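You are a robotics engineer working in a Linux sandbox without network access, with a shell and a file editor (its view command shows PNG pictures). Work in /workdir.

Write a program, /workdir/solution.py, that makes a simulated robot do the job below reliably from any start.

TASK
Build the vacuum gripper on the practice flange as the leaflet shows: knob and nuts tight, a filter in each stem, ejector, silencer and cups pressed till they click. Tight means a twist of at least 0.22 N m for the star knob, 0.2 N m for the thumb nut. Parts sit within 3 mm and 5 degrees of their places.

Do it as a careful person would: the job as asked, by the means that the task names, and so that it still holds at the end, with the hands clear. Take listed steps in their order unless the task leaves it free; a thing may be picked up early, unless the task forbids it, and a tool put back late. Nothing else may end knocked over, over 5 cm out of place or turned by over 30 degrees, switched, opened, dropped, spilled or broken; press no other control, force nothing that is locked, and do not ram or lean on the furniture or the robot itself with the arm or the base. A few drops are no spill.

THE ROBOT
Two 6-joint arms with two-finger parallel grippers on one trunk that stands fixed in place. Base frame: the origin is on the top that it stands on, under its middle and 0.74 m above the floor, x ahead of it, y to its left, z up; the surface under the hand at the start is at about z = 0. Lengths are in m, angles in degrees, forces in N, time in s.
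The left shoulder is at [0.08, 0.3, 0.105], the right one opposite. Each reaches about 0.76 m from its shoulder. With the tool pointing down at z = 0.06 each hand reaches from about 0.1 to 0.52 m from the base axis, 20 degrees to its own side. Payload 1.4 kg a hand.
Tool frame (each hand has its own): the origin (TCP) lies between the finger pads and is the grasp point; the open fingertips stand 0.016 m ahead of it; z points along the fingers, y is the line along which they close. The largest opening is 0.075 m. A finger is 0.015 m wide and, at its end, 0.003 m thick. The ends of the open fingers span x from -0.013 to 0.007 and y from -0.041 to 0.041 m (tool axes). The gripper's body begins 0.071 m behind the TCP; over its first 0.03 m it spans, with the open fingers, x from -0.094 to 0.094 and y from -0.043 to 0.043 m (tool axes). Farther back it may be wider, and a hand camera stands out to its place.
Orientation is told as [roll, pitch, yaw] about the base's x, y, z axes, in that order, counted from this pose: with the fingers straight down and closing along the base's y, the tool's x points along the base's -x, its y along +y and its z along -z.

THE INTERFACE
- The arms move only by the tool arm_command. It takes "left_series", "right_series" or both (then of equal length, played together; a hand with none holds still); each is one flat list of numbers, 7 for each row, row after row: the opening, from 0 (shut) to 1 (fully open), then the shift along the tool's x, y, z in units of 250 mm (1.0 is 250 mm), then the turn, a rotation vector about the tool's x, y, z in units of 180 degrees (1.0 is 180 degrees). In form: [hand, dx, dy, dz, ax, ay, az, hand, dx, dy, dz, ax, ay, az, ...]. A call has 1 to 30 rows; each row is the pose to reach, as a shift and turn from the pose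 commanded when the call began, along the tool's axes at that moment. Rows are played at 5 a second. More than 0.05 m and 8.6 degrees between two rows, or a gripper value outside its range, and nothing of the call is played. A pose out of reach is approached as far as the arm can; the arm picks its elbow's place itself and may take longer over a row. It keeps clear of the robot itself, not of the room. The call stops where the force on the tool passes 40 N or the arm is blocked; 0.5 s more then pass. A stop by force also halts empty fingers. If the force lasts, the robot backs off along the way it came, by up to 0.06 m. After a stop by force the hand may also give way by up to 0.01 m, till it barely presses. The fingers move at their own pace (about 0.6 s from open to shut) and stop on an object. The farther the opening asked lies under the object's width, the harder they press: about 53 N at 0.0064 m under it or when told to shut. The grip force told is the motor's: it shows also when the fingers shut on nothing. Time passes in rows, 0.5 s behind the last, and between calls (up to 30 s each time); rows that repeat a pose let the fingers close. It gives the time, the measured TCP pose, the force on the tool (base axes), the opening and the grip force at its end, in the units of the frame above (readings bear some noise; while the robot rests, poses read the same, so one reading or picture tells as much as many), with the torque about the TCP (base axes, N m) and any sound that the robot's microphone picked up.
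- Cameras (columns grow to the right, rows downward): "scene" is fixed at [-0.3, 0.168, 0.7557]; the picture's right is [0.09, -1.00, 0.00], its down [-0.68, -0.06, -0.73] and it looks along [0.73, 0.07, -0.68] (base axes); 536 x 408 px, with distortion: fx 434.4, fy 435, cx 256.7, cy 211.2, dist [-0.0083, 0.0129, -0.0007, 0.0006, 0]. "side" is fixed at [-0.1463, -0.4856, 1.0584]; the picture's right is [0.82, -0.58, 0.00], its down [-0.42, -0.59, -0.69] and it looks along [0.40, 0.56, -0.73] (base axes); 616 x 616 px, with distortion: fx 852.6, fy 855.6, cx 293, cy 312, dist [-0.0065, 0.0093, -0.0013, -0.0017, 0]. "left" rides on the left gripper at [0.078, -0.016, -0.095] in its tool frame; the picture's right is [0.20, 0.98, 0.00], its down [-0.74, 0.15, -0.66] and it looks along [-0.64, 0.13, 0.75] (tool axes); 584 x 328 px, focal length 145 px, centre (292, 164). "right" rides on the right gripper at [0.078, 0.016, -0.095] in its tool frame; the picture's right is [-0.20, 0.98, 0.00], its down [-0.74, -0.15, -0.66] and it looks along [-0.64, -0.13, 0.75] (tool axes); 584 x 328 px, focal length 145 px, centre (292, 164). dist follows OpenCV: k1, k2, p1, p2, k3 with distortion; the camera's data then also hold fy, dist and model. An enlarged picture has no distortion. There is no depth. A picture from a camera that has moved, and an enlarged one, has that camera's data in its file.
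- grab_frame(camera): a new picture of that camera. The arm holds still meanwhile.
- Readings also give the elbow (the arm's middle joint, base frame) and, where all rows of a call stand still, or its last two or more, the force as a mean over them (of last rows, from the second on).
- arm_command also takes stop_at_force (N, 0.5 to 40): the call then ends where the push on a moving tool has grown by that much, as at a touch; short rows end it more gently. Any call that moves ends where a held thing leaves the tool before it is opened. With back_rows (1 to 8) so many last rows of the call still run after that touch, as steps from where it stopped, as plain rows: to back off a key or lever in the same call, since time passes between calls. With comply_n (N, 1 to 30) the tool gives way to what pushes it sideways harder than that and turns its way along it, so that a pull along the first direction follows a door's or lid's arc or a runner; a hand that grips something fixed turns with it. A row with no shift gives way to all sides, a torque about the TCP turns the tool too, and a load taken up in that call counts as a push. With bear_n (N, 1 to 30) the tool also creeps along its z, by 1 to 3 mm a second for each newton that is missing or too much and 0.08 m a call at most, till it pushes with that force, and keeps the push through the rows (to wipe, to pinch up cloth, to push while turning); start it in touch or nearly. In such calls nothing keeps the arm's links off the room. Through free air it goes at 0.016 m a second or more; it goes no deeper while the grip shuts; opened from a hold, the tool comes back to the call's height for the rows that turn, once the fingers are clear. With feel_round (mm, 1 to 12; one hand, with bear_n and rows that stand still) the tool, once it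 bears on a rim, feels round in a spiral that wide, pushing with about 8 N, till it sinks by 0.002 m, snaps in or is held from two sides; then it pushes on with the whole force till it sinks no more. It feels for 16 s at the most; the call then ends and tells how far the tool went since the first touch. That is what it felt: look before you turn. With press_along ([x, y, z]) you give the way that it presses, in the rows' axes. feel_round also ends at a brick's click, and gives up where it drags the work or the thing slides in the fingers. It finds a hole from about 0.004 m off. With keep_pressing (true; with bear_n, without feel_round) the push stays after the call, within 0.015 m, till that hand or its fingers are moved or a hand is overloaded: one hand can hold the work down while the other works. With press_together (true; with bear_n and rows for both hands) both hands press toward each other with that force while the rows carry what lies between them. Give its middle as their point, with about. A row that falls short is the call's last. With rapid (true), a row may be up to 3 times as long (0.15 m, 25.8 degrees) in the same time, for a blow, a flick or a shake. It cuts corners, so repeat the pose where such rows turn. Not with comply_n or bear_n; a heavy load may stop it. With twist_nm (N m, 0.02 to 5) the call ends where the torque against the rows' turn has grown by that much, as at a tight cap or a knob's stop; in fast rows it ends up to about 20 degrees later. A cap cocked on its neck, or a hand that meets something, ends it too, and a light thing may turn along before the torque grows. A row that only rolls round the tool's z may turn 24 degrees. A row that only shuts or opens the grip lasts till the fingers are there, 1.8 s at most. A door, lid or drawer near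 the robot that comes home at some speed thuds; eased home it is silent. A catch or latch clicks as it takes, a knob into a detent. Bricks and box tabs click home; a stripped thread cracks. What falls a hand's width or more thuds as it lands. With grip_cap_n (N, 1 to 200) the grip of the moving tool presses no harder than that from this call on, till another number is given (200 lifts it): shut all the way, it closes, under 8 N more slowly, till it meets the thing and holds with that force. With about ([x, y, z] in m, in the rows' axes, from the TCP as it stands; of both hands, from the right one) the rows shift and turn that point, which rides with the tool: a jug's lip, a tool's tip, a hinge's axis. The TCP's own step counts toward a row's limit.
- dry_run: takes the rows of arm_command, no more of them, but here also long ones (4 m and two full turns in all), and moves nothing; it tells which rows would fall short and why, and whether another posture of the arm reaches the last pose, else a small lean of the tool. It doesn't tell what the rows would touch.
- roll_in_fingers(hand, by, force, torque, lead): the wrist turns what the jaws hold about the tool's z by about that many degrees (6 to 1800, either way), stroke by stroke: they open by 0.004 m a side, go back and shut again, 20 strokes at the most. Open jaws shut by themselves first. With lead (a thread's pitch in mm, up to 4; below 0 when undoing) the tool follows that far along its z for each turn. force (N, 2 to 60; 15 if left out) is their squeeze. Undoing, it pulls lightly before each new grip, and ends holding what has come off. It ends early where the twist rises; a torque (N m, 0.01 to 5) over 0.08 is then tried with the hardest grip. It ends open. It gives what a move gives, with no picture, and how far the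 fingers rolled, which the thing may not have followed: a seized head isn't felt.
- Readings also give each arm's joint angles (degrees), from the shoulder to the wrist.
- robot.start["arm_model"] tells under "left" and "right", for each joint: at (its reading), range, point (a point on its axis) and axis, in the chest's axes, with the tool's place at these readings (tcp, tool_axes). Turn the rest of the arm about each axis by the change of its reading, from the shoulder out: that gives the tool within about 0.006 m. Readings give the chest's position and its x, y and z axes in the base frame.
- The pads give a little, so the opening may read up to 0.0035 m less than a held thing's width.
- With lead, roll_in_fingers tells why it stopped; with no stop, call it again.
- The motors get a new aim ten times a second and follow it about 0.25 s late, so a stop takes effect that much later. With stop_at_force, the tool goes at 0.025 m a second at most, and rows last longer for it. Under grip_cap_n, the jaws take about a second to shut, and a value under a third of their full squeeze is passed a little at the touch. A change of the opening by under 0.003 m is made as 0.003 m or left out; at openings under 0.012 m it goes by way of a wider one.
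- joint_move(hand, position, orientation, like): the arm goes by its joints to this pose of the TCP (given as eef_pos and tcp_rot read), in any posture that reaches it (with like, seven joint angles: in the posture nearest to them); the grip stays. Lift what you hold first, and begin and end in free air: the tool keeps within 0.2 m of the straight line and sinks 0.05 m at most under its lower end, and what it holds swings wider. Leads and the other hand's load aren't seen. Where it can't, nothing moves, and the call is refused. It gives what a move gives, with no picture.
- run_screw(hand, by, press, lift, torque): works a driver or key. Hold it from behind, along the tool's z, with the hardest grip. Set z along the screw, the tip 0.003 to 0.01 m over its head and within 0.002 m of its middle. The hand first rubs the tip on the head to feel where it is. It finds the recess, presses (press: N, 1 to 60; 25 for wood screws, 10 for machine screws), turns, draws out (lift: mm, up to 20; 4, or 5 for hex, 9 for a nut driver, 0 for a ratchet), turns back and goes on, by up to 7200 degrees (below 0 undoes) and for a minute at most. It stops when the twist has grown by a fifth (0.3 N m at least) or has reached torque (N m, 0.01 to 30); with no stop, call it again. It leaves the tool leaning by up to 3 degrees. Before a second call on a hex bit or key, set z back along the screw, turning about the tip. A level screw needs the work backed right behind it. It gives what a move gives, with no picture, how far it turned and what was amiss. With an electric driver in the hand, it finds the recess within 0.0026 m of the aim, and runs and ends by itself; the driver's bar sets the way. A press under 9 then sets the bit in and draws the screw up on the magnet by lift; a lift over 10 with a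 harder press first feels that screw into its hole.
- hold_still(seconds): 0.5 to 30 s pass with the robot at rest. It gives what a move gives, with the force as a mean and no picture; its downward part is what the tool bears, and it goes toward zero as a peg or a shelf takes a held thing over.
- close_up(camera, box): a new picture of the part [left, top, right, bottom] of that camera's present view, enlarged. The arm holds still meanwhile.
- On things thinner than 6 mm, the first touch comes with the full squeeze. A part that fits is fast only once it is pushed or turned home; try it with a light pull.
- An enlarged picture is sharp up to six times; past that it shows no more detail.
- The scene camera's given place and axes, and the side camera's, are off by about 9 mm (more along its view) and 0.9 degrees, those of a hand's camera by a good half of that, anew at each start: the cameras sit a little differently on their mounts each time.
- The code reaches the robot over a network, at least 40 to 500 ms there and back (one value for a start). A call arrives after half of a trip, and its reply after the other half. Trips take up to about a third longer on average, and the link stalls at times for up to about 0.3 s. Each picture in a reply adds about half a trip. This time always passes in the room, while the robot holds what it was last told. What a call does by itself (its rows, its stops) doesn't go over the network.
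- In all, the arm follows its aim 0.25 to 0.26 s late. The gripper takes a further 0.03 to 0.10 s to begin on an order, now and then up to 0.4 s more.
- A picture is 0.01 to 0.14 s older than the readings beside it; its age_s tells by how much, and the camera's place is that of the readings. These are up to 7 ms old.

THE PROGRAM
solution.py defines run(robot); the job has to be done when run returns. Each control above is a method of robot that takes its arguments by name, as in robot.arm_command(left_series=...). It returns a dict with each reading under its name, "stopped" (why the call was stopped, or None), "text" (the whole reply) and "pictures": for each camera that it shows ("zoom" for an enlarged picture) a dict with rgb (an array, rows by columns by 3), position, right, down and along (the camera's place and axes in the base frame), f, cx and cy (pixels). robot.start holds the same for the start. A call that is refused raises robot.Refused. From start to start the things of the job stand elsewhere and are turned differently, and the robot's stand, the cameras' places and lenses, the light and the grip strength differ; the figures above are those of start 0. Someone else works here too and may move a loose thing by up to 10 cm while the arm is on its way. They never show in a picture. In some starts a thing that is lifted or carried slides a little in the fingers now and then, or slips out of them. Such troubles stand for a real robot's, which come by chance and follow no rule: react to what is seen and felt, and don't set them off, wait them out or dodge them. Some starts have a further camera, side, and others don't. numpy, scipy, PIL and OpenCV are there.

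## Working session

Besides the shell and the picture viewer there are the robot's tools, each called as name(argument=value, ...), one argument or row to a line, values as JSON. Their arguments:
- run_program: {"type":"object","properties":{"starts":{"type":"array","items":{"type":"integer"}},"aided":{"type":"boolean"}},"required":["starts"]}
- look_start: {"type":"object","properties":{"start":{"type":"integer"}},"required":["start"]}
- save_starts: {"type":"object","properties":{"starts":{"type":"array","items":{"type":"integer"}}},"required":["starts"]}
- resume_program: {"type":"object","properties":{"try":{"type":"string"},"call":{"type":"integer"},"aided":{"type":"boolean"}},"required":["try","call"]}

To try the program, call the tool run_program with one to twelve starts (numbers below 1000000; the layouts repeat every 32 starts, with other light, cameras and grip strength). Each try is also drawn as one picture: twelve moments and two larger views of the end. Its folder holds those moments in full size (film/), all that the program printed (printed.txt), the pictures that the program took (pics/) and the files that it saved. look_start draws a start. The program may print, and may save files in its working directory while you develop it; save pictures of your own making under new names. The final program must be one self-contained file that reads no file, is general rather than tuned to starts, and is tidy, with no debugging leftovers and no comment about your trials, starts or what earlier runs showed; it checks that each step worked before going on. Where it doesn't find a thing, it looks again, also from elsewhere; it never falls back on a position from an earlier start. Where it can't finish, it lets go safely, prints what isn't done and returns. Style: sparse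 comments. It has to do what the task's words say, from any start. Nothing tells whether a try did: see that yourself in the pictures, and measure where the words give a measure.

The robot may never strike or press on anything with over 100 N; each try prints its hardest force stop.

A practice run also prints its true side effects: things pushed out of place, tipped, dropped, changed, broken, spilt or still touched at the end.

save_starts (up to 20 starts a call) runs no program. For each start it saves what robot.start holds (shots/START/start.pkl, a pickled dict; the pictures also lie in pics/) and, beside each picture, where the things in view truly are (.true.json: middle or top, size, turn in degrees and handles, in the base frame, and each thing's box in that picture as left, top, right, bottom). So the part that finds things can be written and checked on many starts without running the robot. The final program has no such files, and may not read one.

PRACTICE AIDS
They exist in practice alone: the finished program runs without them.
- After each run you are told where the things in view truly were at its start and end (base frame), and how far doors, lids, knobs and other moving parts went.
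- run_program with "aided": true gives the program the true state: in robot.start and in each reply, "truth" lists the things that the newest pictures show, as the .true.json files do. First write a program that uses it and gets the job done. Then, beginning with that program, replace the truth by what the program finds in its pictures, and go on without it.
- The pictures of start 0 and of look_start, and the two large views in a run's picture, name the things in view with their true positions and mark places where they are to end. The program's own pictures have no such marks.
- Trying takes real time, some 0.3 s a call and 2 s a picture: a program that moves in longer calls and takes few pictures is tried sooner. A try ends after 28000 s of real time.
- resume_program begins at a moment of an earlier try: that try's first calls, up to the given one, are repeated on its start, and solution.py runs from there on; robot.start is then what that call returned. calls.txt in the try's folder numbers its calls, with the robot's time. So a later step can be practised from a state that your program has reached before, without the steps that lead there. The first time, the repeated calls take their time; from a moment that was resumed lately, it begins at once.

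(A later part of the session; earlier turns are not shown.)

```bash
cd /workdir && cmp solution.py old/final_071.py && echo same && wc -l solution.py && ls src old | head -80 && diff -ru old/src_071 src --exclude='*.pyc' --exclude='__pycache__' | head -300
```

```text
same
2564 solution.py
old:
arm0.py
dbg0.py
final_071.py
kin.py
shapes.py
solution_039.py
solution_041.py
solution_052.py
solution_056.py
solution_063.py
solution_064.py
src1
src_039
src_043
src_045
src_065
src_071
t1.py
t2.py
t3.py
vision.py

src:
arm.py
d.py
dbg.py
e.py
find.py
head.txt
job.py
kin.py
m.py
plan.py
q.py
r.py
room.py
shapes.py
skills.py
vision.py
world.py
x.py
y.py
z.py
diff -ru '--exclude=*.pyc' '--exclude=__pycache__' old/src_071/find.py src/find.py
--- old/src_071/find.py	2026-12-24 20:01:53.841369117 +0000
+++ src/find.py	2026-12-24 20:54:18.809107031 +0000
@@ -208,8 +208,8 @@
     return np.hstack([spread(xy, z)[:, :3], turns(axes, body.T[:3, 3] - body.middle())])
 
 
-def identify(cell, camera, kind, p, least=8):
-    """Takes a close-up, and fits the pose that best explains what shows near a point; None if none does."""
+def identify(cell, camera, kind, p):
+    """Takes a close-up, and fits the pose that best explains what shows near a point. Gives its merit and the fit."""
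     view = cell.snap(camera, p, 0.045)
     others = [t.body() for t in cell.in_view(view)] + cell.hands()
 
@@ -223,11 +223,11 @@
 
     rough = [fit.bodies[0] for *_, fit in ranked(resting_poses(cell, view, kind, p), (10, 2, 6, 10), 0.3)[:3]]
     if not rough:
-        return None
+        return -math.inf, None
     propped = [entry for entry in ranked([body.T for body in rough], (4, 2, 6, 10), 0.68) if entry[2].bodies[0].floor() > -0.002]
     flat = ranked(resting_poses(cell, view, kind, rough[0].middle()), (4, 0.4, 1, 10), 0.6)
     for merit, _, fit in propped[:1] + flat[:2]: note('     guess', '%.2f/%d %.0f' % (fit.support[0], fit.count[0], merit), fit.bodies[0].middle() * 1e3, 'lean %.0f yaw %.0f' % (math.degrees(lean_of(fit.bodies[0].T)), math.degrees(math.atan2(*fit.bodies[0].T[1::-1, 2]))))
-    return max(propped + flat + [(least, 0, None)], key=lambda entry: entry[0])[2]
+    return max(propped + flat, key=lambda entry: entry[0], default=(-math.inf, 0, None))[::2]
 
 
 def admit(cell, fit):
diff -ru '--exclude=*.pyc' '--exclude=__pycache__' old/src_071/plan.py src/plan.py
--- old/src_071/plan.py	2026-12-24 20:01:53.840358900 +0000
+++ src/plan.py	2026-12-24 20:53:52.963388456 +0000
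@@ -138,9 +138,9 @@
 
 
 def pinch(part, waist, heading, tilt):
-    """The tool's pose with the pads on a waist of a round part in any pose, and their tips clear of what it rests on."""
+    """The tool's pose with the pads around a point of a part in any pose, and their tips clear of what it rests on."""
     R = tool_axes(heading, tilt)
-    T = pose(apply(part.T, waist * MM * UP) - 0.007 * R[:, 2], R)
+    T = pose(apply(part.T, waist) - 0.007 * R[:, 2], R)
     return raised(T, max(0, part.floor() + 0.002 - apply(T, TIP_CORNERS)[:, 2].min()))
 
 
@@ -151,7 +151,7 @@
     headings = arm.bearing(part.middle()) + SLEWS if axis[2] < -0.99 else math.atan2(axis[1], axis[0]) + np.array([0, math.pi])
     for waist in RESTS[kind].waists:
         for heading, tilt in itertools.product(headings, TURNING_TILTS):
-            T, ends = pinch(part, waist, heading, tilt), []
+            T, ends = pinch(part, waist * MM * UP, heading, tilt), []
             hold = inv(part.T) @ T
             for last in TURNING_TILTS:
                 R = tool_axes(0, last) @ hold[:3, :3].T
@@ -297,34 +297,38 @@
     return [way for _, *way in sorted(ways)]
 
 
-def end_pinches(arm, part):
-    """Poses of the hand around a round part, anywhere along it."""
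-    x, y, z = part.T[:3, 2]
+def sliding_holds(arm, part):
+    """Openings and poses of the hand around a part: across it, anywhere along it, or from end to end if it lies."""
+    axis = np.eye(3)[1 if part.kind == 'keeper' else 2]
+    (x, y, z), span = part.T[:3, :3] @ axis, part.shape.points @ axis
     headings = arm.bearing(part.middle()) + SLEWS if abs(z) > 0.99 else math.atan2(y, x) + np.array([0, math.pi])
-    waists = np.linspace(part.shape.bottom / MM + 4, part.shape.top / MM - 4, 5) if part.kind in RESTS else ()
-    return [pinch(part, *choice) for choice in itertools.product(waists, headings, PINCH_TILTS)]
+    choices = [(PARTS[part.kind].opening, waist, headings) for waist in np.linspace(span.min() + 0.004, span.max() - 0.004, 5)]
+    if abs(z) < 0.2 and np.ptp(span) < OPENING - 0.014:
+        choices.append((np.ptp(span) + 0.014, (span.min() + span.max()) / 2, headings + math.pi / 2))
+    return [(opening, pinch(part, waist * axis, heading, tilt)) for opening, waist, headings in choices
+            for heading, tilt in itertools.product(headings, PINCH_TILTS) if part.kind != 'frame']
 
 
 def pushes(arm, part, heading):
-    """Poses of the shut hand behind a part."""
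+    """Openings and poses of the shut hand behind a part."""
     line, floor = pose(part.middle() * [1, 1, 0], rz(heading)), part.floor()
     rear = apply(inv(line), np.vstack(part.pieces()))[:, 0].min()
     poses = [hook_pose(arm, apply(line, [rear - RUN_UP, 0, 0]), *angles) for angles in PUSH_ANGLES]
-    return [raised(T, floor + 0.004 - apply(T, TIP_CORNERS)[:, 2].min()) for T in poses]
+    return [(0, raised(T, floor + 0.004 - apply(T, TIP_CORNERS)[:, 2].min())) for T in poses]
 
 
 def plan_shove(arm, part, bodies, pinched):
     """How a part can be slid toward the open, pinched or else ahead of the shut fingers; or None."""
-    room, around, opening = Room(arm, bodies), Room(arm, bodies + [part]), PARTS[part.kind].opening * pinched
+    room, around = Room(arm, bodies), Room(arm, bodies + [part])
 
     @functools.cache
     def starts(heading):
-        poses = end_pinches(arm, part) if pinched else pushes(arm, part, heading)
-        return sorted((around.strain(T, opening), k, T) for k, T in enumerate(poses))
+        holds = sliding_holds(arm, part) if pinched else pushes(arm, part, heading)
+        return sorted((around.strain(T, opening), k, opening, T) for k, (opening, T) in enumerate(holds))
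 
     for heading, length in shove_ways(room, part, pinched):
         way = (length if pinched else length + RUN_UP / 2) * rz(heading)[:, 0]
-        for limit, (strain, _, T) in itertools.product((0.5, 0.85), starts(pinched or heading)):
+        for limit, (strain, _, opening, T) in itertools.product((0.5, 0.85), starts(pinched or heading)):
             if strain < limit and all(room.strain(pose(s * way) @ T, opening) < limit for s in np.linspace(1, 0.15, 6)):
                 for off in (0.09 * UP, 0.03 * UP - 0.08 * T[:3, 2], 0.015 * UP - 0.06 * T[:3, 2]):
                     if all(around.strain(pose(s * off + end) @ T, opening) < limit for s in np.linspace(1, 0.15, 6) for end in (0, way)):
Only in src: q.py
diff -ru '--exclude=*.pyc' '--exclude=__pycache__' old/src_071/room.py src/room.py
--- old/src_071/room.py	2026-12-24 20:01:53.841393703 +0000
+++ src/room.py	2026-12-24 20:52:33.614379067 +0000
@@ -107,7 +107,7 @@
         coarse = self.gaps(np.vstack([placed(T, np.array([[-0.02, 0, -0.05, 0.17]])), upper[-5:], fore]))
         gaps = self.gaps(hand, coarse[:, 0] < 0).min(0, initial=1.0)
         level = lowest(placed(T, self.sole) if load is None else hand) / margins[1]
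-        own = min(apart(hand[len(tips):], upper) - 0.017, apart(hand[:len(tips)], upper[2:]) - 0.01) / 0.022
+        own = min(apart(hand[len(tips):], upper) - 0.017, apart(hand[:len(tips)], upper) - 0.012) / 0.022
         return 1 - min(1.0, (gaps / margin).min(), level, coarse[:, 1:].min() / 0.035, own)
 
     def strain(self, T, width, rises=(0.0,), limit=math.inf):
diff -ru '--exclude=*.pyc' '--exclude=__pycache__' old/src_071/skills.py src/skills.py
--- old/src_071/skills.py	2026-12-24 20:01:53.841170122 +0000
+++ src/skills.py	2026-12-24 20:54:18.810137747 +0000
@@ -121,25 +121,26 @@
                     if thing: note('found', kind, camera.name, show(thing.T))
                     for rider, local in self.pockets if thing and kind == 'tray' else ():
                         cell.add(rider, local.copy(), thing, spread(0.4, 0.2, 0.2))
-        for lead in leads:
-            self.follow(lead)
+        for merit, lead in leads:
+            self.follow(lead, merit)
 
     def leads(self, view, kind, around):
-        """Bodies that a camera takes for parts of a kind that have gone astray. Pale ones show only from near."""
+        """Merits and bodies of what a camera takes for parts of a kind that have gone astray. Pale ones show only from near."""
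         if RESTS[kind].colour == 'pale':
             view = self.cell.snap(view.camera, around, 0.11)
             self.cell.match(view)
         fits = (identify(self.cell, view.camera, kind, p) for p in stray_patches(self.cell, view, kind))
-        return [fit.bodies[0] for fit in itertools.islice(filter(None, fits), COUNTS[kind] - len(self.cell.all(kind)))]
+        leads = ((merit, fit.bodies[0]) for merit, fit in fits if merit > 8)
+        return list(itertools.islice(leads, COUNTS[kind] - len(self.cell.all(kind))))
 
-    def follow(self, lead):
+    def follow(self, lead, first_merit):
         """Looks down on a lead from near, and takes the part in as it shows from there."""
         if lead.kind in self.lacking():
             with contextlib.suppress(Trouble):
                 self.overlook(lead.middle(), lead.middle()[2] + 0.08, lead)
             self.cell.look(self.arm.camera)
-            fit = identify(self.cell, self.arm.camera, lead.kind, lead.middle(), 5 if RESTS[lead.kind].colour == 'pale' else -10)
-            if fit:
+            merit, fit = identify(self.cell, self.arm.camera, lead.kind, lead.middle())
+            if merit > -10 and merit + first_merit > (15 if RESTS[lead.kind].colour == 'pale' else 0):
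                 admit(self.cell, fit)
                 note('found stray', lead.kind, show(self.cell.things[-1].T))
 
@@ -165,12 +166,20 @@
         self.search(place)
         raise Trouble(f'the {part.kind} was not where it had been')
 
+    def expect(self, part, margin=0.055):
+        """Looks for a loose part that the hand is over, with the other cameras if it is hidden, and gives it up if it has gone."""
+        for camera in [None] + self.cell.fixed:
+            support = self.look(part, margin, camera)
+            if support is not None:
+                if support < SEEN and part not in self.fitted and (self.look_again(part, camera) or 0) < UNSEEN:
+                    self.lose(part)
+                return
+
     def take(self, part, hold):
         """Comes down on a part and shuts the fingers on it."""
         arm, sizes, before = self.arm, PARTS[part.kind], part.T @ hold
         self.go(raised(before, HOVER), sizes.opening)
-        if (self.look(part, 0.055) or 0) < SEEN and part not in self.fitted and (self.look_again(part) or 0) < UNSEEN:
-            self.lose(part)
+        self.expect(part)
         if (np.linalg.norm(gap(before, part.T @ hold).reshape(2, 3), axis=1) > (0.012, 0.15)).any():
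             raise Trouble(f'the {part.kind} has shifted')
         arm.line(raised(part.T @ hold, 0.027))
@@ -402,9 +411,7 @@
             return pose(shift + offset) @ move.start
 
         self.go(at(move.off), move.opening)
-        support = self.look(part, 0.055)
-        if support is not None and support < UNSEEN:
-            self.lose(part)
+        self.expect(part)
         for share in (0.85, 0.35):
             arm.settle(at(share * move.off), 0.002)
             if arm.off(at(share * move.off)) > 0.004:
```

```bash
cd /workdir && cat b.sh all.sh && cat src/e.py | head -60 && (timeout 560 ./all.sh mock 4 9 2>&1 | tail -30); cmp solution.py old/final_071.py
```

```text
#!/bin/bash
cd /workdir/src; cat $(for n in kin shapes vision world room arm find plan skills job dbg "$@"; do echo $n.py; done) > ../solution.py; python3 -m py_compile ../solution.py
#!/bin/bash
# all.sh "flags" layouts...
export OMP_NUM_THREADS=1; cd /workdir; f=$1; shift; a=(); b=(); i=0
for n in "$@"; do if ((i++%2)); then b+=($n); else a+=($n); fi; done
python3 sim.py $f ${a[@]} > /tmp/a.txt 2>&1 & python3 sim.py $f ${b[@]} > /tmp/b.txt 2>&1; wait
cat /tmp/a.txt /tmp/b.txt | grep -v "^---\|^calls\|is built" | uniq -c | cut -c5-420


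def main(robot):
    cell = Cell(robot); b = Builder(cell, find_flange(cell)); b.prepare()
    rng = np.random.default_rng(int(abs(robot.start['left_eef_pos'][0]) * 1e4) + SEED)
    seats = b.seats
    b.seats = seats
    for seat in seats[:5]:
        for _ in range(5):
            if seat.done: break
            try:
                b.fill(seat)
            except Trouble as t:
                print('  ', t)
                with contextlib.suppress(Trouble): b.recover(seat)
    loose = b.loose
    kinds = ['stem'] + list(rng.permutation(['nut', 'filter', 'cup', 'silencer', 'ejector', 'keeper']))
    for kind in map(str, kinds):
        b.loose = loose
        seat = b.open_seat(kind)
        BUDGET[0] = SPY.n + 100
        try:
            part = b.choose(seat)
            arm = b.arm
            b.take(part, seat.grip.hold); b.lift(part)
            for _ in range(30):
                a = rng.uniform(-2.4, 0.9)
                at = np.clip(np.array([math.cos(a), math.sin(a)]) * 0.3, [-0.104, -0.068], [0.104, 0.068]) + rng.uniform(0.012, 0.035) * np.array([math.cos(a), math.sin(a)])
                p = apply(b.fitted[0].T, [*at, 0.115 - part.shape.bottom])
                T = pose(p, rz(arm.bearing(p) - arm.bearing(part.p)) @ part.T[:3, :3]) @ inv(part.local)
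                if Room(arm, b.bodies()).strain(T, 0.06) < 0.3: break
            b.go(T)
            arm.line(raised(T, -0.012))
        except (Trouble, Spent) as t:
            print(kind, 'not carried', t)
            BUDGET[0] = SPY.n + 100
            with contextlib.suppress(Trouble): b.recover(seat)
            continue
        spared = [t for t in loose(kind)]
        arm.held = None
        b.forget(part)
        note('DROPPED', kind, p, 'at', at)
        result, n0, found = 'failed', SPY.n, None
        BUDGET[0] = SPY.n + 260
        try:
            arm.set_width(0.06); arm.play([arm.aim] * 4); arm.rise(0.03)
            b.search(arm.tool.p)
            mine = [t for t in loose(kind) if t not in spared]
            found = [(np.round(apply(inv(b.fitted[0].T), t.body().middle()) * 1e3).tolist(), round(math.degrees(lean_of(t.T)))) for t in mine]
            del b.loose
            checkpoint(b, seat)
            b.loose = lambda k=None: [t for t in loose(k) if k is None or t not in spared]
            for _ in range(3):
                try:
                    b.fill(seat) if kind == 'stem' else b.choose(seat)
                    result = 'ok'
                    break
                except Trouble as t:
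                    note('TROUBLE', t); result = str(t)
                    with contextlib.suppress(Trouble): b.recover(seat)
  1 4: sim 1204s pics 179 aside 3 drags 1 troubles 0 BAD [] ['[435] touch finger nut -0.5  None', '[441] touch finger nut -0.5  None', '[449] touch finger nut -0.5  None', '[453] touch finger nut -0.5  None', '[459] touch finger nut -0.5  None', '[465] touch finger nut -0.5  None', '[469] touch finger nut -0.5  None']
  1 9: sim 1237s pics 184 aside 3 drags 2 troubles 0 BAD [] []
```

```bash
cd /workdir && cat src/skills.py
```

```text
# ---------------------------------------------------------------- handling one part

STATIONS = [(0, -0.03), (0.2, 0.03), (-0.25, -0.05), (0.16, -0.15), (-0.27, 0.12), (0.36, -0.08), (0, -0.2), (0.4, 0.08),
            (-0.42, 0), (0.36, -0.25), (-0.25, -0.2), (0, 0.12)]
ASIDES, BACKS = (0, 0.05, -0.05, 0.1, -0.1), (0.02, 0.06, -0.04, 0.1, 0.15, 0.2, 0.25, 0.3, -0.08)
PECKS = np.array([(0, 0)] * 3 + [(1.1, 0), (-1.1, 0), (0, 1.1), (0, -1.1), (1.5, 1.5), (-1.5, -1.5), (1.5, -1.5), (-1.5, 1.5)]) * MM
SEEN, UNSEEN = 0.45, 0.3
LEANING = spread(1.2, 0.7, 11)


def in_hand(along, across, swing):
    """Spread of a held part: it may sit off along and across the pads (mm) and swing between them (degrees)."""
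    return np.diag([along * MM, across * MM, along * MM, *np.radians([0.5, swing, 0.5])])


class Worker:
    """One arm that finds, takes and fits parts."""

    def __init__(self, cell, arm):
        self.cell, self.arm = cell, arm
        self.fitted, self.leaflet_fit, self.begun = cell.all('flange'), 0.0, False
        self.home = self.taken_at = None
        self.pockets = [(kind, pose(np.array(at) * MM)) for kind, at in POCKETS]

    def bodies(self, *but):
        return [t.body() for t in self.cell.things if t not in but and t is not self.arm.held]

    def loose(self, kind=None):
        return [t for t in self.cell.things if kind in (None, t.kind) and t not in self.fitted and t is not self.arm.held]

    def go(self, T, width=None):
        if width is not None:
            self.arm.grip = width / OPENING
        self.arm.play(Room(self.arm, self.bodies()).route(self.arm.joints(T)))

    def look(self, part, margin=0.025, camera=None, play=None, things=None):
        """The part's support in a close-up, or None if too little of it shows."""
        suspect = part
        if play is None and part.parent in self.loose('tray'):
            suspect, play = part.parent, spread(4, 0, 0, 2)
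        elif play is None and part is self.arm.held:
            play = in_hand(3, 1 if part.kind == 'cup' else 0.3, 5)
        elif play is None:
            play = spread(5, 0.3, 0.2, 4 * (part.kind in OBLONG or toppled(part.T)))
        at, radius = apply(part.T, part.shape.top * UP / 2), part.shape.radius if camera else min(part.shape.radius, 0.05)
        view = self.cell.snap(camera or self.arm.camera, at, radius + margin)
        if part is self.arm.held and not camera:
            self.follow_slide(view, part)
        return self.cell.match(view, suspect, play, things).get(part)

    def follow_slide(self, view, part):
        """A held part that doesn't show in its place is sought lower down, as far as the fingers could still hold it."""
        belief, tool, before = self.cell.belief, self.arm.T, (part.local, self.cell.belief.P.copy())
        if self.cell.fit(view, [part], wide=False).support[0] > 0.55:
            return
        down, found = -tool[2, :3] * [1, 0, 1], []
        belief.loosen(part, np.column_stack([in_hand(1, 0.3, 1.5), np.r_[0.0025 * down, 0, 0, 0]]))
        for drop in np.arange(0, min(part.shape.top - PARTS[part.kind].floor, 0.021), 0.005):
            part.local = pose(drop * down) @ before[0]
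            fit = self.cell.fit(view, [part])
            found.append((fit.support[0] * min(1, fit.count[0] / 40) - 5 * drop, drop, inv(tool) @ fit.bodies[0].T))
        note('   slid', np.array([f[0] for f in found]))
        support, _, part.local = max(found)
        if support < 0.6:
            part.local, belief.P = before

    def look_again(self, part, camera=None):
        """Looks for a part alone, which may have shifted or come to lean in its pocket."""
        return self.look(part, 0.04, camera, LEANING if part.parent else None, [part])

    def overlook(self, p, height=0.14, target=None):
        """Takes the hand's camera to where it sees a point, or as much as it can of a target there."""
        arm, room, found = self.arm, Room(self.arm, self.bodies()), []
        for aside, back, tilt in itertools.product(ASIDES if target else [0], BACKS, np.radians([5, 20, 35, -10])):
            T = pose(p * [1, 1, 0] + rz(arm.bearing(p)) @ [-back, aside, height], tool_axes(arm.bearing(p), tilt))
            if room.strain(T, OPENING, limit=0.2) < 0.2:
                share = arm.would_see(T, target, self.bodies()) if target else 1
                found.append((share - math.hypot(back, aside), len(found), T))
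                if share > 0.75:
                    break
        if not found:
            raise Trouble('a place cannot be overlooked')
        if target: note('  overlook', len(found), '%.2f %.2f' % (found[0][0], max(found)[0]), show(max(found)[2]))
        self.go(max(found)[2], OPENING)

    def lacking(self):
        return [kind for kind, count in COUNTS.items() if len(self.cell.all(kind)) < count]

    def forget(self, thing):
        if thing.kind == 'tray':
            self.pockets = [(t.kind, t.local) for t in self.cell.things if t.parent is thing]
        self.cell.forget(thing)

    def scan(self, camera, around):
        """Looks over a camera's whole view, drops what has gone and takes in what is new."""
        cell = self.cell
        view = cell.snap(camera)
        seen = cell.match(view)
        if self.leaflet_fit < 0.6:
            fit, T = find_leaflet(cell, view)
            note('leaflet', camera.name, '%.2f' % fit, show(T))
            trust = fit * (1 if camera in cell.fixed else 0.5)
            if fit > 0.33 and trust > self.leaflet_fit:
                self.leaflet_fit, cell.leaflets = trust, [T]
        for thing in self.loose():
            if thing in cell.things and seen.get(thing, 1) < SEEN and view.free(view.project(thing.p)):
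                support = self.look_again(thing, camera)
                if support is not None and support < UNSEEN and not thing.parent:
                    note('gone', thing.kind, show(thing.T))
                    self.forget(thing)
        leads = []
        for kind in self.lacking():
            view.T = camera.T
            if kind in RESTS and self.begun:
                leads += self.leads(view, kind, around) if cell.all('tray') else []
            elif kind in STOCK:
                for T in candidates(cell, view, kind, COUNTS[kind] + 2):
                    thing = kind in self.lacking() and confirm(cell, camera, kind, T)
                    if thing: note('found', kind, camera.name, show(thing.T))
                    for rider, local in self.pockets if thing and kind == 'tray' else ():
                        cell.add(rider, local.copy(), thing, spread(0.4, 0.2, 0.2))
        for merit, lead in leads:
            self.follow(lead, merit)

    def leads(self, view, kind, around):
        """Merits and bodies of what a camera takes for parts of a kind that have gone astray. Pale ones show only from near."""
        if RESTS[kind].colour == 'pale':
            view = self.cell.snap(view.camera, around, 0.11)
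            self.cell.match(view)
        fits = (identify(self.cell, view.camera, kind, p) for p in stray_patches(self.cell, view, kind))
        leads = ((merit, fit.bodies[0]) for merit, fit in fits if merit > 8)
        return list(itertools.islice(leads, COUNTS[kind] - len(self.cell.all(kind))))

    def follow(self, lead, first_merit):
        """Looks down on a lead from near, and takes the part in as it shows from there."""
        if lead.kind in self.lacking():
            with contextlib.suppress(Trouble):
                self.overlook(lead.middle(), lead.middle()[2] + 0.08, lead)
            self.cell.look(self.arm.camera)
            merit, fit = identify(self.cell, self.arm.camera, lead.kind, lead.middle())
            if merit > -10 and merit + first_merit > (15 if RESTS[lead.kind].colour == 'pale' else 0):
                admit(self.cell, fit)
                note('found stray', lead.kind, show(self.cell.things[-1].T))

    def search(self, near=None):
        """Looks for what is lacking, from one place after another."""
        places = [apply(self.fitted[0].T, [x, y, 0]) for x, y in STATIONS]
        if near is not None:
            places = sorted(places + [near * [1, 1, 0]], key=lambda p: math.hypot(*(p - near)[:2]))
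        for p in places:
            if not self.lacking():
                return
            try:
                self.overlook(p)
            except Trouble:
                continue
            for camera in [self.arm.camera] + self.cell.fixed:
                if self.lacking() or len(self.cell.leaflets) > 1:
                    self.scan(camera, p)

    def lose(self, part):
        place, tray = part.p, part.parent if part.parent in self.loose('tray') else None
        self.forget(tray if tray and (self.look(tray, camera=self.arm.camera) or 0) < SEEN else part)
        self.search(place)
        raise Trouble(f'the {part.kind} was not where it had been')

    def expect(self, part, margin=0.055):
        """Looks for a loose part that the hand is over, with the other cameras if it is hidden, and gives it up if it has gone."""
        for camera in [None] + self.cell.fixed:
            support = self.look(part, margin, camera)
            if support is not None:
                if support < SEEN and part not in self.fitted and (self.look_again(part, camera) or 0) < UNSEEN:
                    self.lose(part)
                return

    def take(self, part, hold):
        """Comes down on a part and shuts the fingers on it."""
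        arm, sizes, before = self.arm, PARTS[part.kind], part.T @ hold
        self.go(raised(before, HOVER), sizes.opening)
        self.expect(part)
        if (np.linalg.norm(gap(before, part.T @ hold).reshape(2, 3), axis=1) > (0.012, 0.15)).any():
            raise Trouble(f'the {part.kind} has shifted')
        arm.line(raised(part.T @ hold, 0.027))
        arm.settle(raised(part.T @ hold, 0.025), 0.003, 1)
        self.look(part)
        arm.line(part.T @ hold)
        arm.settle(part.T @ hold, 0.0015)
        note('take', part.kind, gap(arm.T, part.T @ hold)[:3] * 1e3, arm.force)
        arm.set_width(0, grip_cap_n=15 if part.kind == 'cup' else 200)
        if not 0.75 * sizes.width < arm.width < sizes.width + 0.008:
            raise Trouble(f'the fingers missed the {part.kind}')
        self.home = Seat(part.kind, part.local, part.parent, sizes.entry if part.parent else 0.0)
        self.home.grip, self.taken_at = Grip(0, hold), arm.T
        local = inv(arm.T) @ part.T
        square = rot(np.cross(local[:3, :3] @ hold[:3, 1], [0, 1, 0]))
        self.cell.belief.attach(part, arm.tool, pose(local[:3, 3] * [1, 0, 1], square @ local[:3, :3]), in_hand(1.2, 0.3, 1.5))
        arm.held = part
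        note('took', part.kind, arm.width, show(part.local))

    def lift(self, part):
        arm = self.arm
        arm.line(pose(0.015 * (UP if toppled(part.T) else part.T[:3, 2])) @ arm.T, 0.005)
        arm.rise(HOVER - 0.015)
        if self.home.parent in self.loose('tray'):
            self.cell.belief.loosen(self.home.parent, spread(0.3, 0, 0, 0.1))
        self.look(part)
        note('lifted', show(part.local), arm.force)

    def insert(self, part, seat):
        """Lowers the held part into its seat, lined up by eye; where it meets a rim, it tries again a little aside."""
        arm, entry = self.arm, seat.entry
        rest = PARTS[part.kind].rest if seat.final else 0.0

        def over(height, aside=(0, 0)):
            T = seat.T @ pose(R=rz(seat.grip.turn)) @ inv(part.local)
            return pose(rz(math.atan2(T[1, 1], T[0, 1]) - math.pi / 2) @ [*aside, height]) @ T

        def depth():
            note('  at', show(inv(seat.T) @ part.T), arm.force)
            return part.p[2] - seat.p[2]

        self.go(arm.drawn_in(over(entry + APPROACH), 0.012))
        self.look(part, 0.06)
        for attempt, aside in enumerate(PECKS):
            if entry:
                arm.line(over(entry + 0.007, aside))
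                arm.settle(over(entry + 0.005, aside), 0.001, 1)
                for camera in self.cell.fixed if attempt == 1 or part.kind in OBLONG else ():
                    self.look(part, camera=camera)
                for _ in range(2):
                    self.look(part)
                    if arm.off(over(entry + 0.005, aside)) < 0.0007:
                        break
                    arm.settle(over(entry + 0.005, aside), 0.0007)
                note('  over', depth())
                arm.line(over(entry - 0.010, aside), 0.0025)
                if depth() > entry - 0.004:
                    continue
            arm.line(over(rest - 0.005, aside), 0.003)
            if depth() < rest + 0.0025 or not entry:
                return arm.line(raised(arm.T, -0.002))
        arm.line(over(entry + 0.02))
        raise Trouble(f'the {part.kind} does not go in')

    def put_back(self, part):
        """Returns the held part to where it was taken: by eye, or else as the hand stood then."""
        try:
            self.arm.rise(0.03)
            self.insert(part, self.home)
        except Trouble:
            self.go(raised(self.taken_at, HOVER))
            self.arm.settle(raised(self.taken_at, self.home.entry + 0.01), 0.001)
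            self.arm.line(self.taken_at, 0.004)

    def leave(self, seat):
        """From here on the held part counts as standing in the seat."""
        part, self.arm.held = self.arm.held, None
        oblong = part.kind in OBLONG
        if seat.parent:
            local = seat.local @ pose(R=rz(seat.grip.turn))
            height = np.clip(part.p[2] - seat.p[2], 0, PARTS[part.kind].rest if seat.final else 0)
            self.cell.belief.attach(part, seat.parent, raised(local, height), spread(0.4, 2, 1, 1.2 * oblong))
        else:
            R = seat.T[:3, :3] if toppled(seat.T) else rz(yaw_of(part.T))
            self.cell.belief.attach(part, None, pose([*part.p[:2], seat.p[2]], R), spread(3, 0.3, 0.2, 2 * oblong))

    def let_go(self, kind):
        self.arm.set_width(PARTS[kind].opening)
        self.arm.rise(0.035)

    def screw(self, seat):
        """Runs the gripped part down its thread, stroke by stroke, and tightens it."""
        arm, part, grip = self.arm, seat.part, seat.grip
        (pitch, tight), opening = THREADS[part.kind], PARTS[part.kind].opening
        hold = inv(part.local)
        self.leave(seat)

        def at(angle, push=0.0):
            return arm.joints(raised(seat.T @ pose(R=rz(grip.turn - angle)) @ hold, part.local[2, 3] - seat.local[2, 3] - push))

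        def arc(a, b, push=0.0):
            return [at(angle, push) for angle in (*np.linspace(a, b, 2 + int(abs(b - a) / 0.13))[1:], b)]

        def turned():
            y = (seat.T @ pose(R=rz(grip.turn)) @ hold)[:3, 1]
            return (math.atan2(y[1], y[0]) - math.atan2(arm.T[1, 1], arm.T[0, 1]) + 1) % (2 * math.pi) - 1

        snug = False
        for stroke in range(round(9 * 2 * math.pi / grip.stroke) + 4):
            angle, twists = 0.0, []
            if not snug:
                snug = arm.play(arc(0, grip.stroke, 0.001), twist_nm=0.25) or arm.twist(seat.p) > 0.25
                angle = turned()
            while snug and angle < grip.stroke - (0.07 if twists else min(1.0, grip.stroke / 2)):
                angle += 0.07
                arm.play([at(angle)] * 2)
                twists.append(arm.twist(seat.p))
                if np.mean(([0] + twists)[-2:]) > tight or len(twists) >= 10 and np.mean(twists[-6:]) > 0.73 * tight:
                    note('tight', np.array(twists))
                    return arm.play([at(turned())])
                snug = len(twists) < 6 or np.mean(twists[-4:]) > 0.12
            note('stroke', stroke, '%.0f' % math.degrees(angle), snug, '%.2f' % arm.twist(seat.p), np.array(twists), arm.force, arm.width, show(part.local))
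            part.local[2, 3] = max(seat.local[2, 3], part.local[2, 3] - pitch * angle / (2 * math.pi))
            self.cell.belief.loosen(part, spread(0, 0.3))
            if twists:
                arm.play([at(turned())])
            arm.set_width(opening)
            hold = grip.hold
            arm.play(arc(angle, 0)[1::2] + [at(0)] * 2, rapid=True)
            if stroke % 5 < 2:
                self.look(part, play=spread(0.3, 3, 1))
                arm.play([at(0)] * 2)
            arm.set_width(0)
            if arm.width < 0.75 * PARTS[part.kind].width:
                raise Trouble(f'the fingers missed the {part.kind}')
        raise Trouble(f'the {part.kind} does not get tight')

    def press(self, seat):
        """Presses the gripped part home; if it slides in the fingers instead, their tips press on its top."""
        arm, part, cell = self.arm, seat.part, self.cell
        self.leave(seat)
        arm.set_width(0, grip_cap_n=200)
        arm.press(seat.p)
        if not cell.clicked():
            self.let_go(part.kind)
            self.look(part, play=spread(0.5, 3, 2))
            hold = seat.grip.hold
            tips = pose(part.p + (part.shape.top - PARTS[part.kind].floor) * UP, rz(yaw_of(part.T))) @ hold
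            arm.set_width(0.026 if part.kind == 'cup' else 0.004)
            arm.settle(raised(tips, 0.006), 0.001)
            arm.line(raised(tips, -0.006 if part.kind == 'cup' else -0.002), 0.002)
            arm.press(seat.p)
            arm.rise(0.012)
        if not cell.clicked():
            raise Trouble(f'the {part.kind} does not click')

    def drag(self, keeper, way):
        """Hooks a keeper that lies too far to be gripped and draws it nearer."""
        arm = self.arm

        def hook(height):
            return hook_pose(arm, hook_point(arm, keeper) + height * UP, *way.angles)

        for _ in range(3):
            self.go(nudged(hook(0.05), np.r_[-0.03 * rz(arm.bearing(keeper.p))[:, 0], 0, 0, 0]), 0.03)
            if (self.look(keeper, 0.07) or 0) < UNSEEN and (self.look(keeper, 0.03) or 0) < UNSEEN:
                self.lose(keeper)
            before, way = way.angles, plan_drag(arm, keeper, self.bodies(keeper), way.play / 2, way.angles[2])
            if not way:
                raise Trouble('the keeper cannot be hooked')
            if np.abs(np.subtract(before, way.angles)).max() < 0.2:
                break
        arm.set_width(0)
        arm.line(hook(0.022))
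        arm.settle(hook(0.02), 0.001, 1)
        self.look(keeper, 0.04)
        arm.settle(hook(0.015), 0.001)
        arm.line(hook(0), 0.004)
        dip, shift = 0.0, (hook_point(arm, keeper) - way.tips[0]) * [1, 1, 0]
        for tip in way.tips[1:]:
            arm.line(nudged(eased(arm, way.tips[0], tip, *way.angles), np.r_[shift - dip * UP, 0, 0, 0]), 0.007)
            dip = np.clip(dip + 0.6 * (apply(arm.T, HOOK)[2] - tip[2]), 0, 0.006)
            note('  drawn', tip * 1e3, apply(arm.T, HOOK) * 1e3, arm.force)
        arm.line(nudged(arm.T, np.r_[-0.012 * arm.T[:3, 2] + 0.004 * UP, 0, 0, 0]), 0.004)
        arm.rise(0.04)
        self.cell.forget(keeper)
        self.search(way.end[:3, 3])

    def tug(self, keeper, angles):
        """Pinches a keeper's corner and draws it along its rest, to where it can be hooked."""
        arm = self.arm

        def corner(back, height=0.0):
            return raised(corner_pose(arm, keeper, angles, back), height)

        self.go(corner(0.06, 0.04), TUG_OPENING)
        if (self.look(keeper, 0.07) or 0) < UNSEEN and (self.look(keeper, 0.03) or 0) < UNSEEN:
            self.lose(keeper)
        arm.line(corner(0.035, 0.021))
        arm.settle(corner(0.035, 0.017), 0.001)
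        self.look(keeper, 0.04)
        angles = plan_tug(arm, keeper, self.bodies(keeper))
        if not angles:
            raise Trouble('the keeper cannot be pinched')
        arm.line(corner(0.02, 0.002), 0.005)
        self.look(keeper, 0.04)
        note('  tug', np.degrees(angles), show(keeper.T), gap(arm.T, corner(0))[:3] * 1e3)
        arm.line(corner(0), 0.004)
        note('  tug', gap(arm.T, corner(0))[:3] * 1e3)
        arm.set_width(0, grip_cap_n=8)
        note('  pinched', arm.width, arm.force)
        with contextlib.suppress(Trouble):
            arm.line(corner(TUG), 0.004)
        note('  tugged', arm.width, arm.force)
        arm.set_width(TUG_OPENING)
        arm.line(corner(TUG + 0.025, 0.004), 0.006)
        arm.rise(0.04)
        self.cell.forget(keeper)
        self.search(keeper.p)

    def shove(self, part, move):
        """Slides a part along the bench, pinched or ahead of the shut fingers, and finds it again."""
        arm = self.arm

        def at(offset):
            shift = (part.p - move.place) * [1, 1, 0]
            if np.linalg.norm(shift) > 0.012:
                raise Trouble(f'the {part.kind} has shifted')
            return pose(shift + offset) @ move.start

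        self.go(at(move.off), move.opening)
        self.expect(part)
        for share in (0.85, 0.35):
            arm.settle(at(share * move.off), 0.002)
            if arm.off(at(share * move.off)) > 0.004:
                raise Trouble(f'the hand cannot get at the {part.kind}')
            self.look(part, 0.04)
        arm.line(at(0), 0.006)
        arm.set_width(0, grip_cap_n=15)
        note('  pinched', arm.width, gap(arm.T, at(0))[:3] * 1e3, arm.force)
        with contextlib.suppress(Trouble):
            arm.line(at(move.way), 0.005)
        note('  shoved', arm.width, gap(arm.T, at(move.way))[:3] * 1e3, arm.force)
        arm.set_width(move.opening)
        arm.line(at(move.way + move.off))
        self.forget(part)
        self.search(part.p + move.way)
```

```bash
cd /workdir && python3 strip.py /workdir/solution.py && python3 -m py_compile solution.py && wc -l solution.py && grep -n "note(\|SPY\|DEBUG\|open(" solution.py | head; diff old/final_071.py solution.py | grep -c '^[<>]'; python3 -m pyflakes solution.py 2>&1 | head; cp solution.py old/final_074.py; rm -rf old/src_074; cp -r src old/src_074
```

```text
lines 2575 unused ['run']
attrs never read []
  template {'mask'}
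  edges {'eye'}
  edges {'eye'}
long lines 0 max 140 ['draw(', 'draw(', 'draw(']
methods never used []
globals never used ['run']
2575 solution.py
73
python3.13: No module named pyflakes
```

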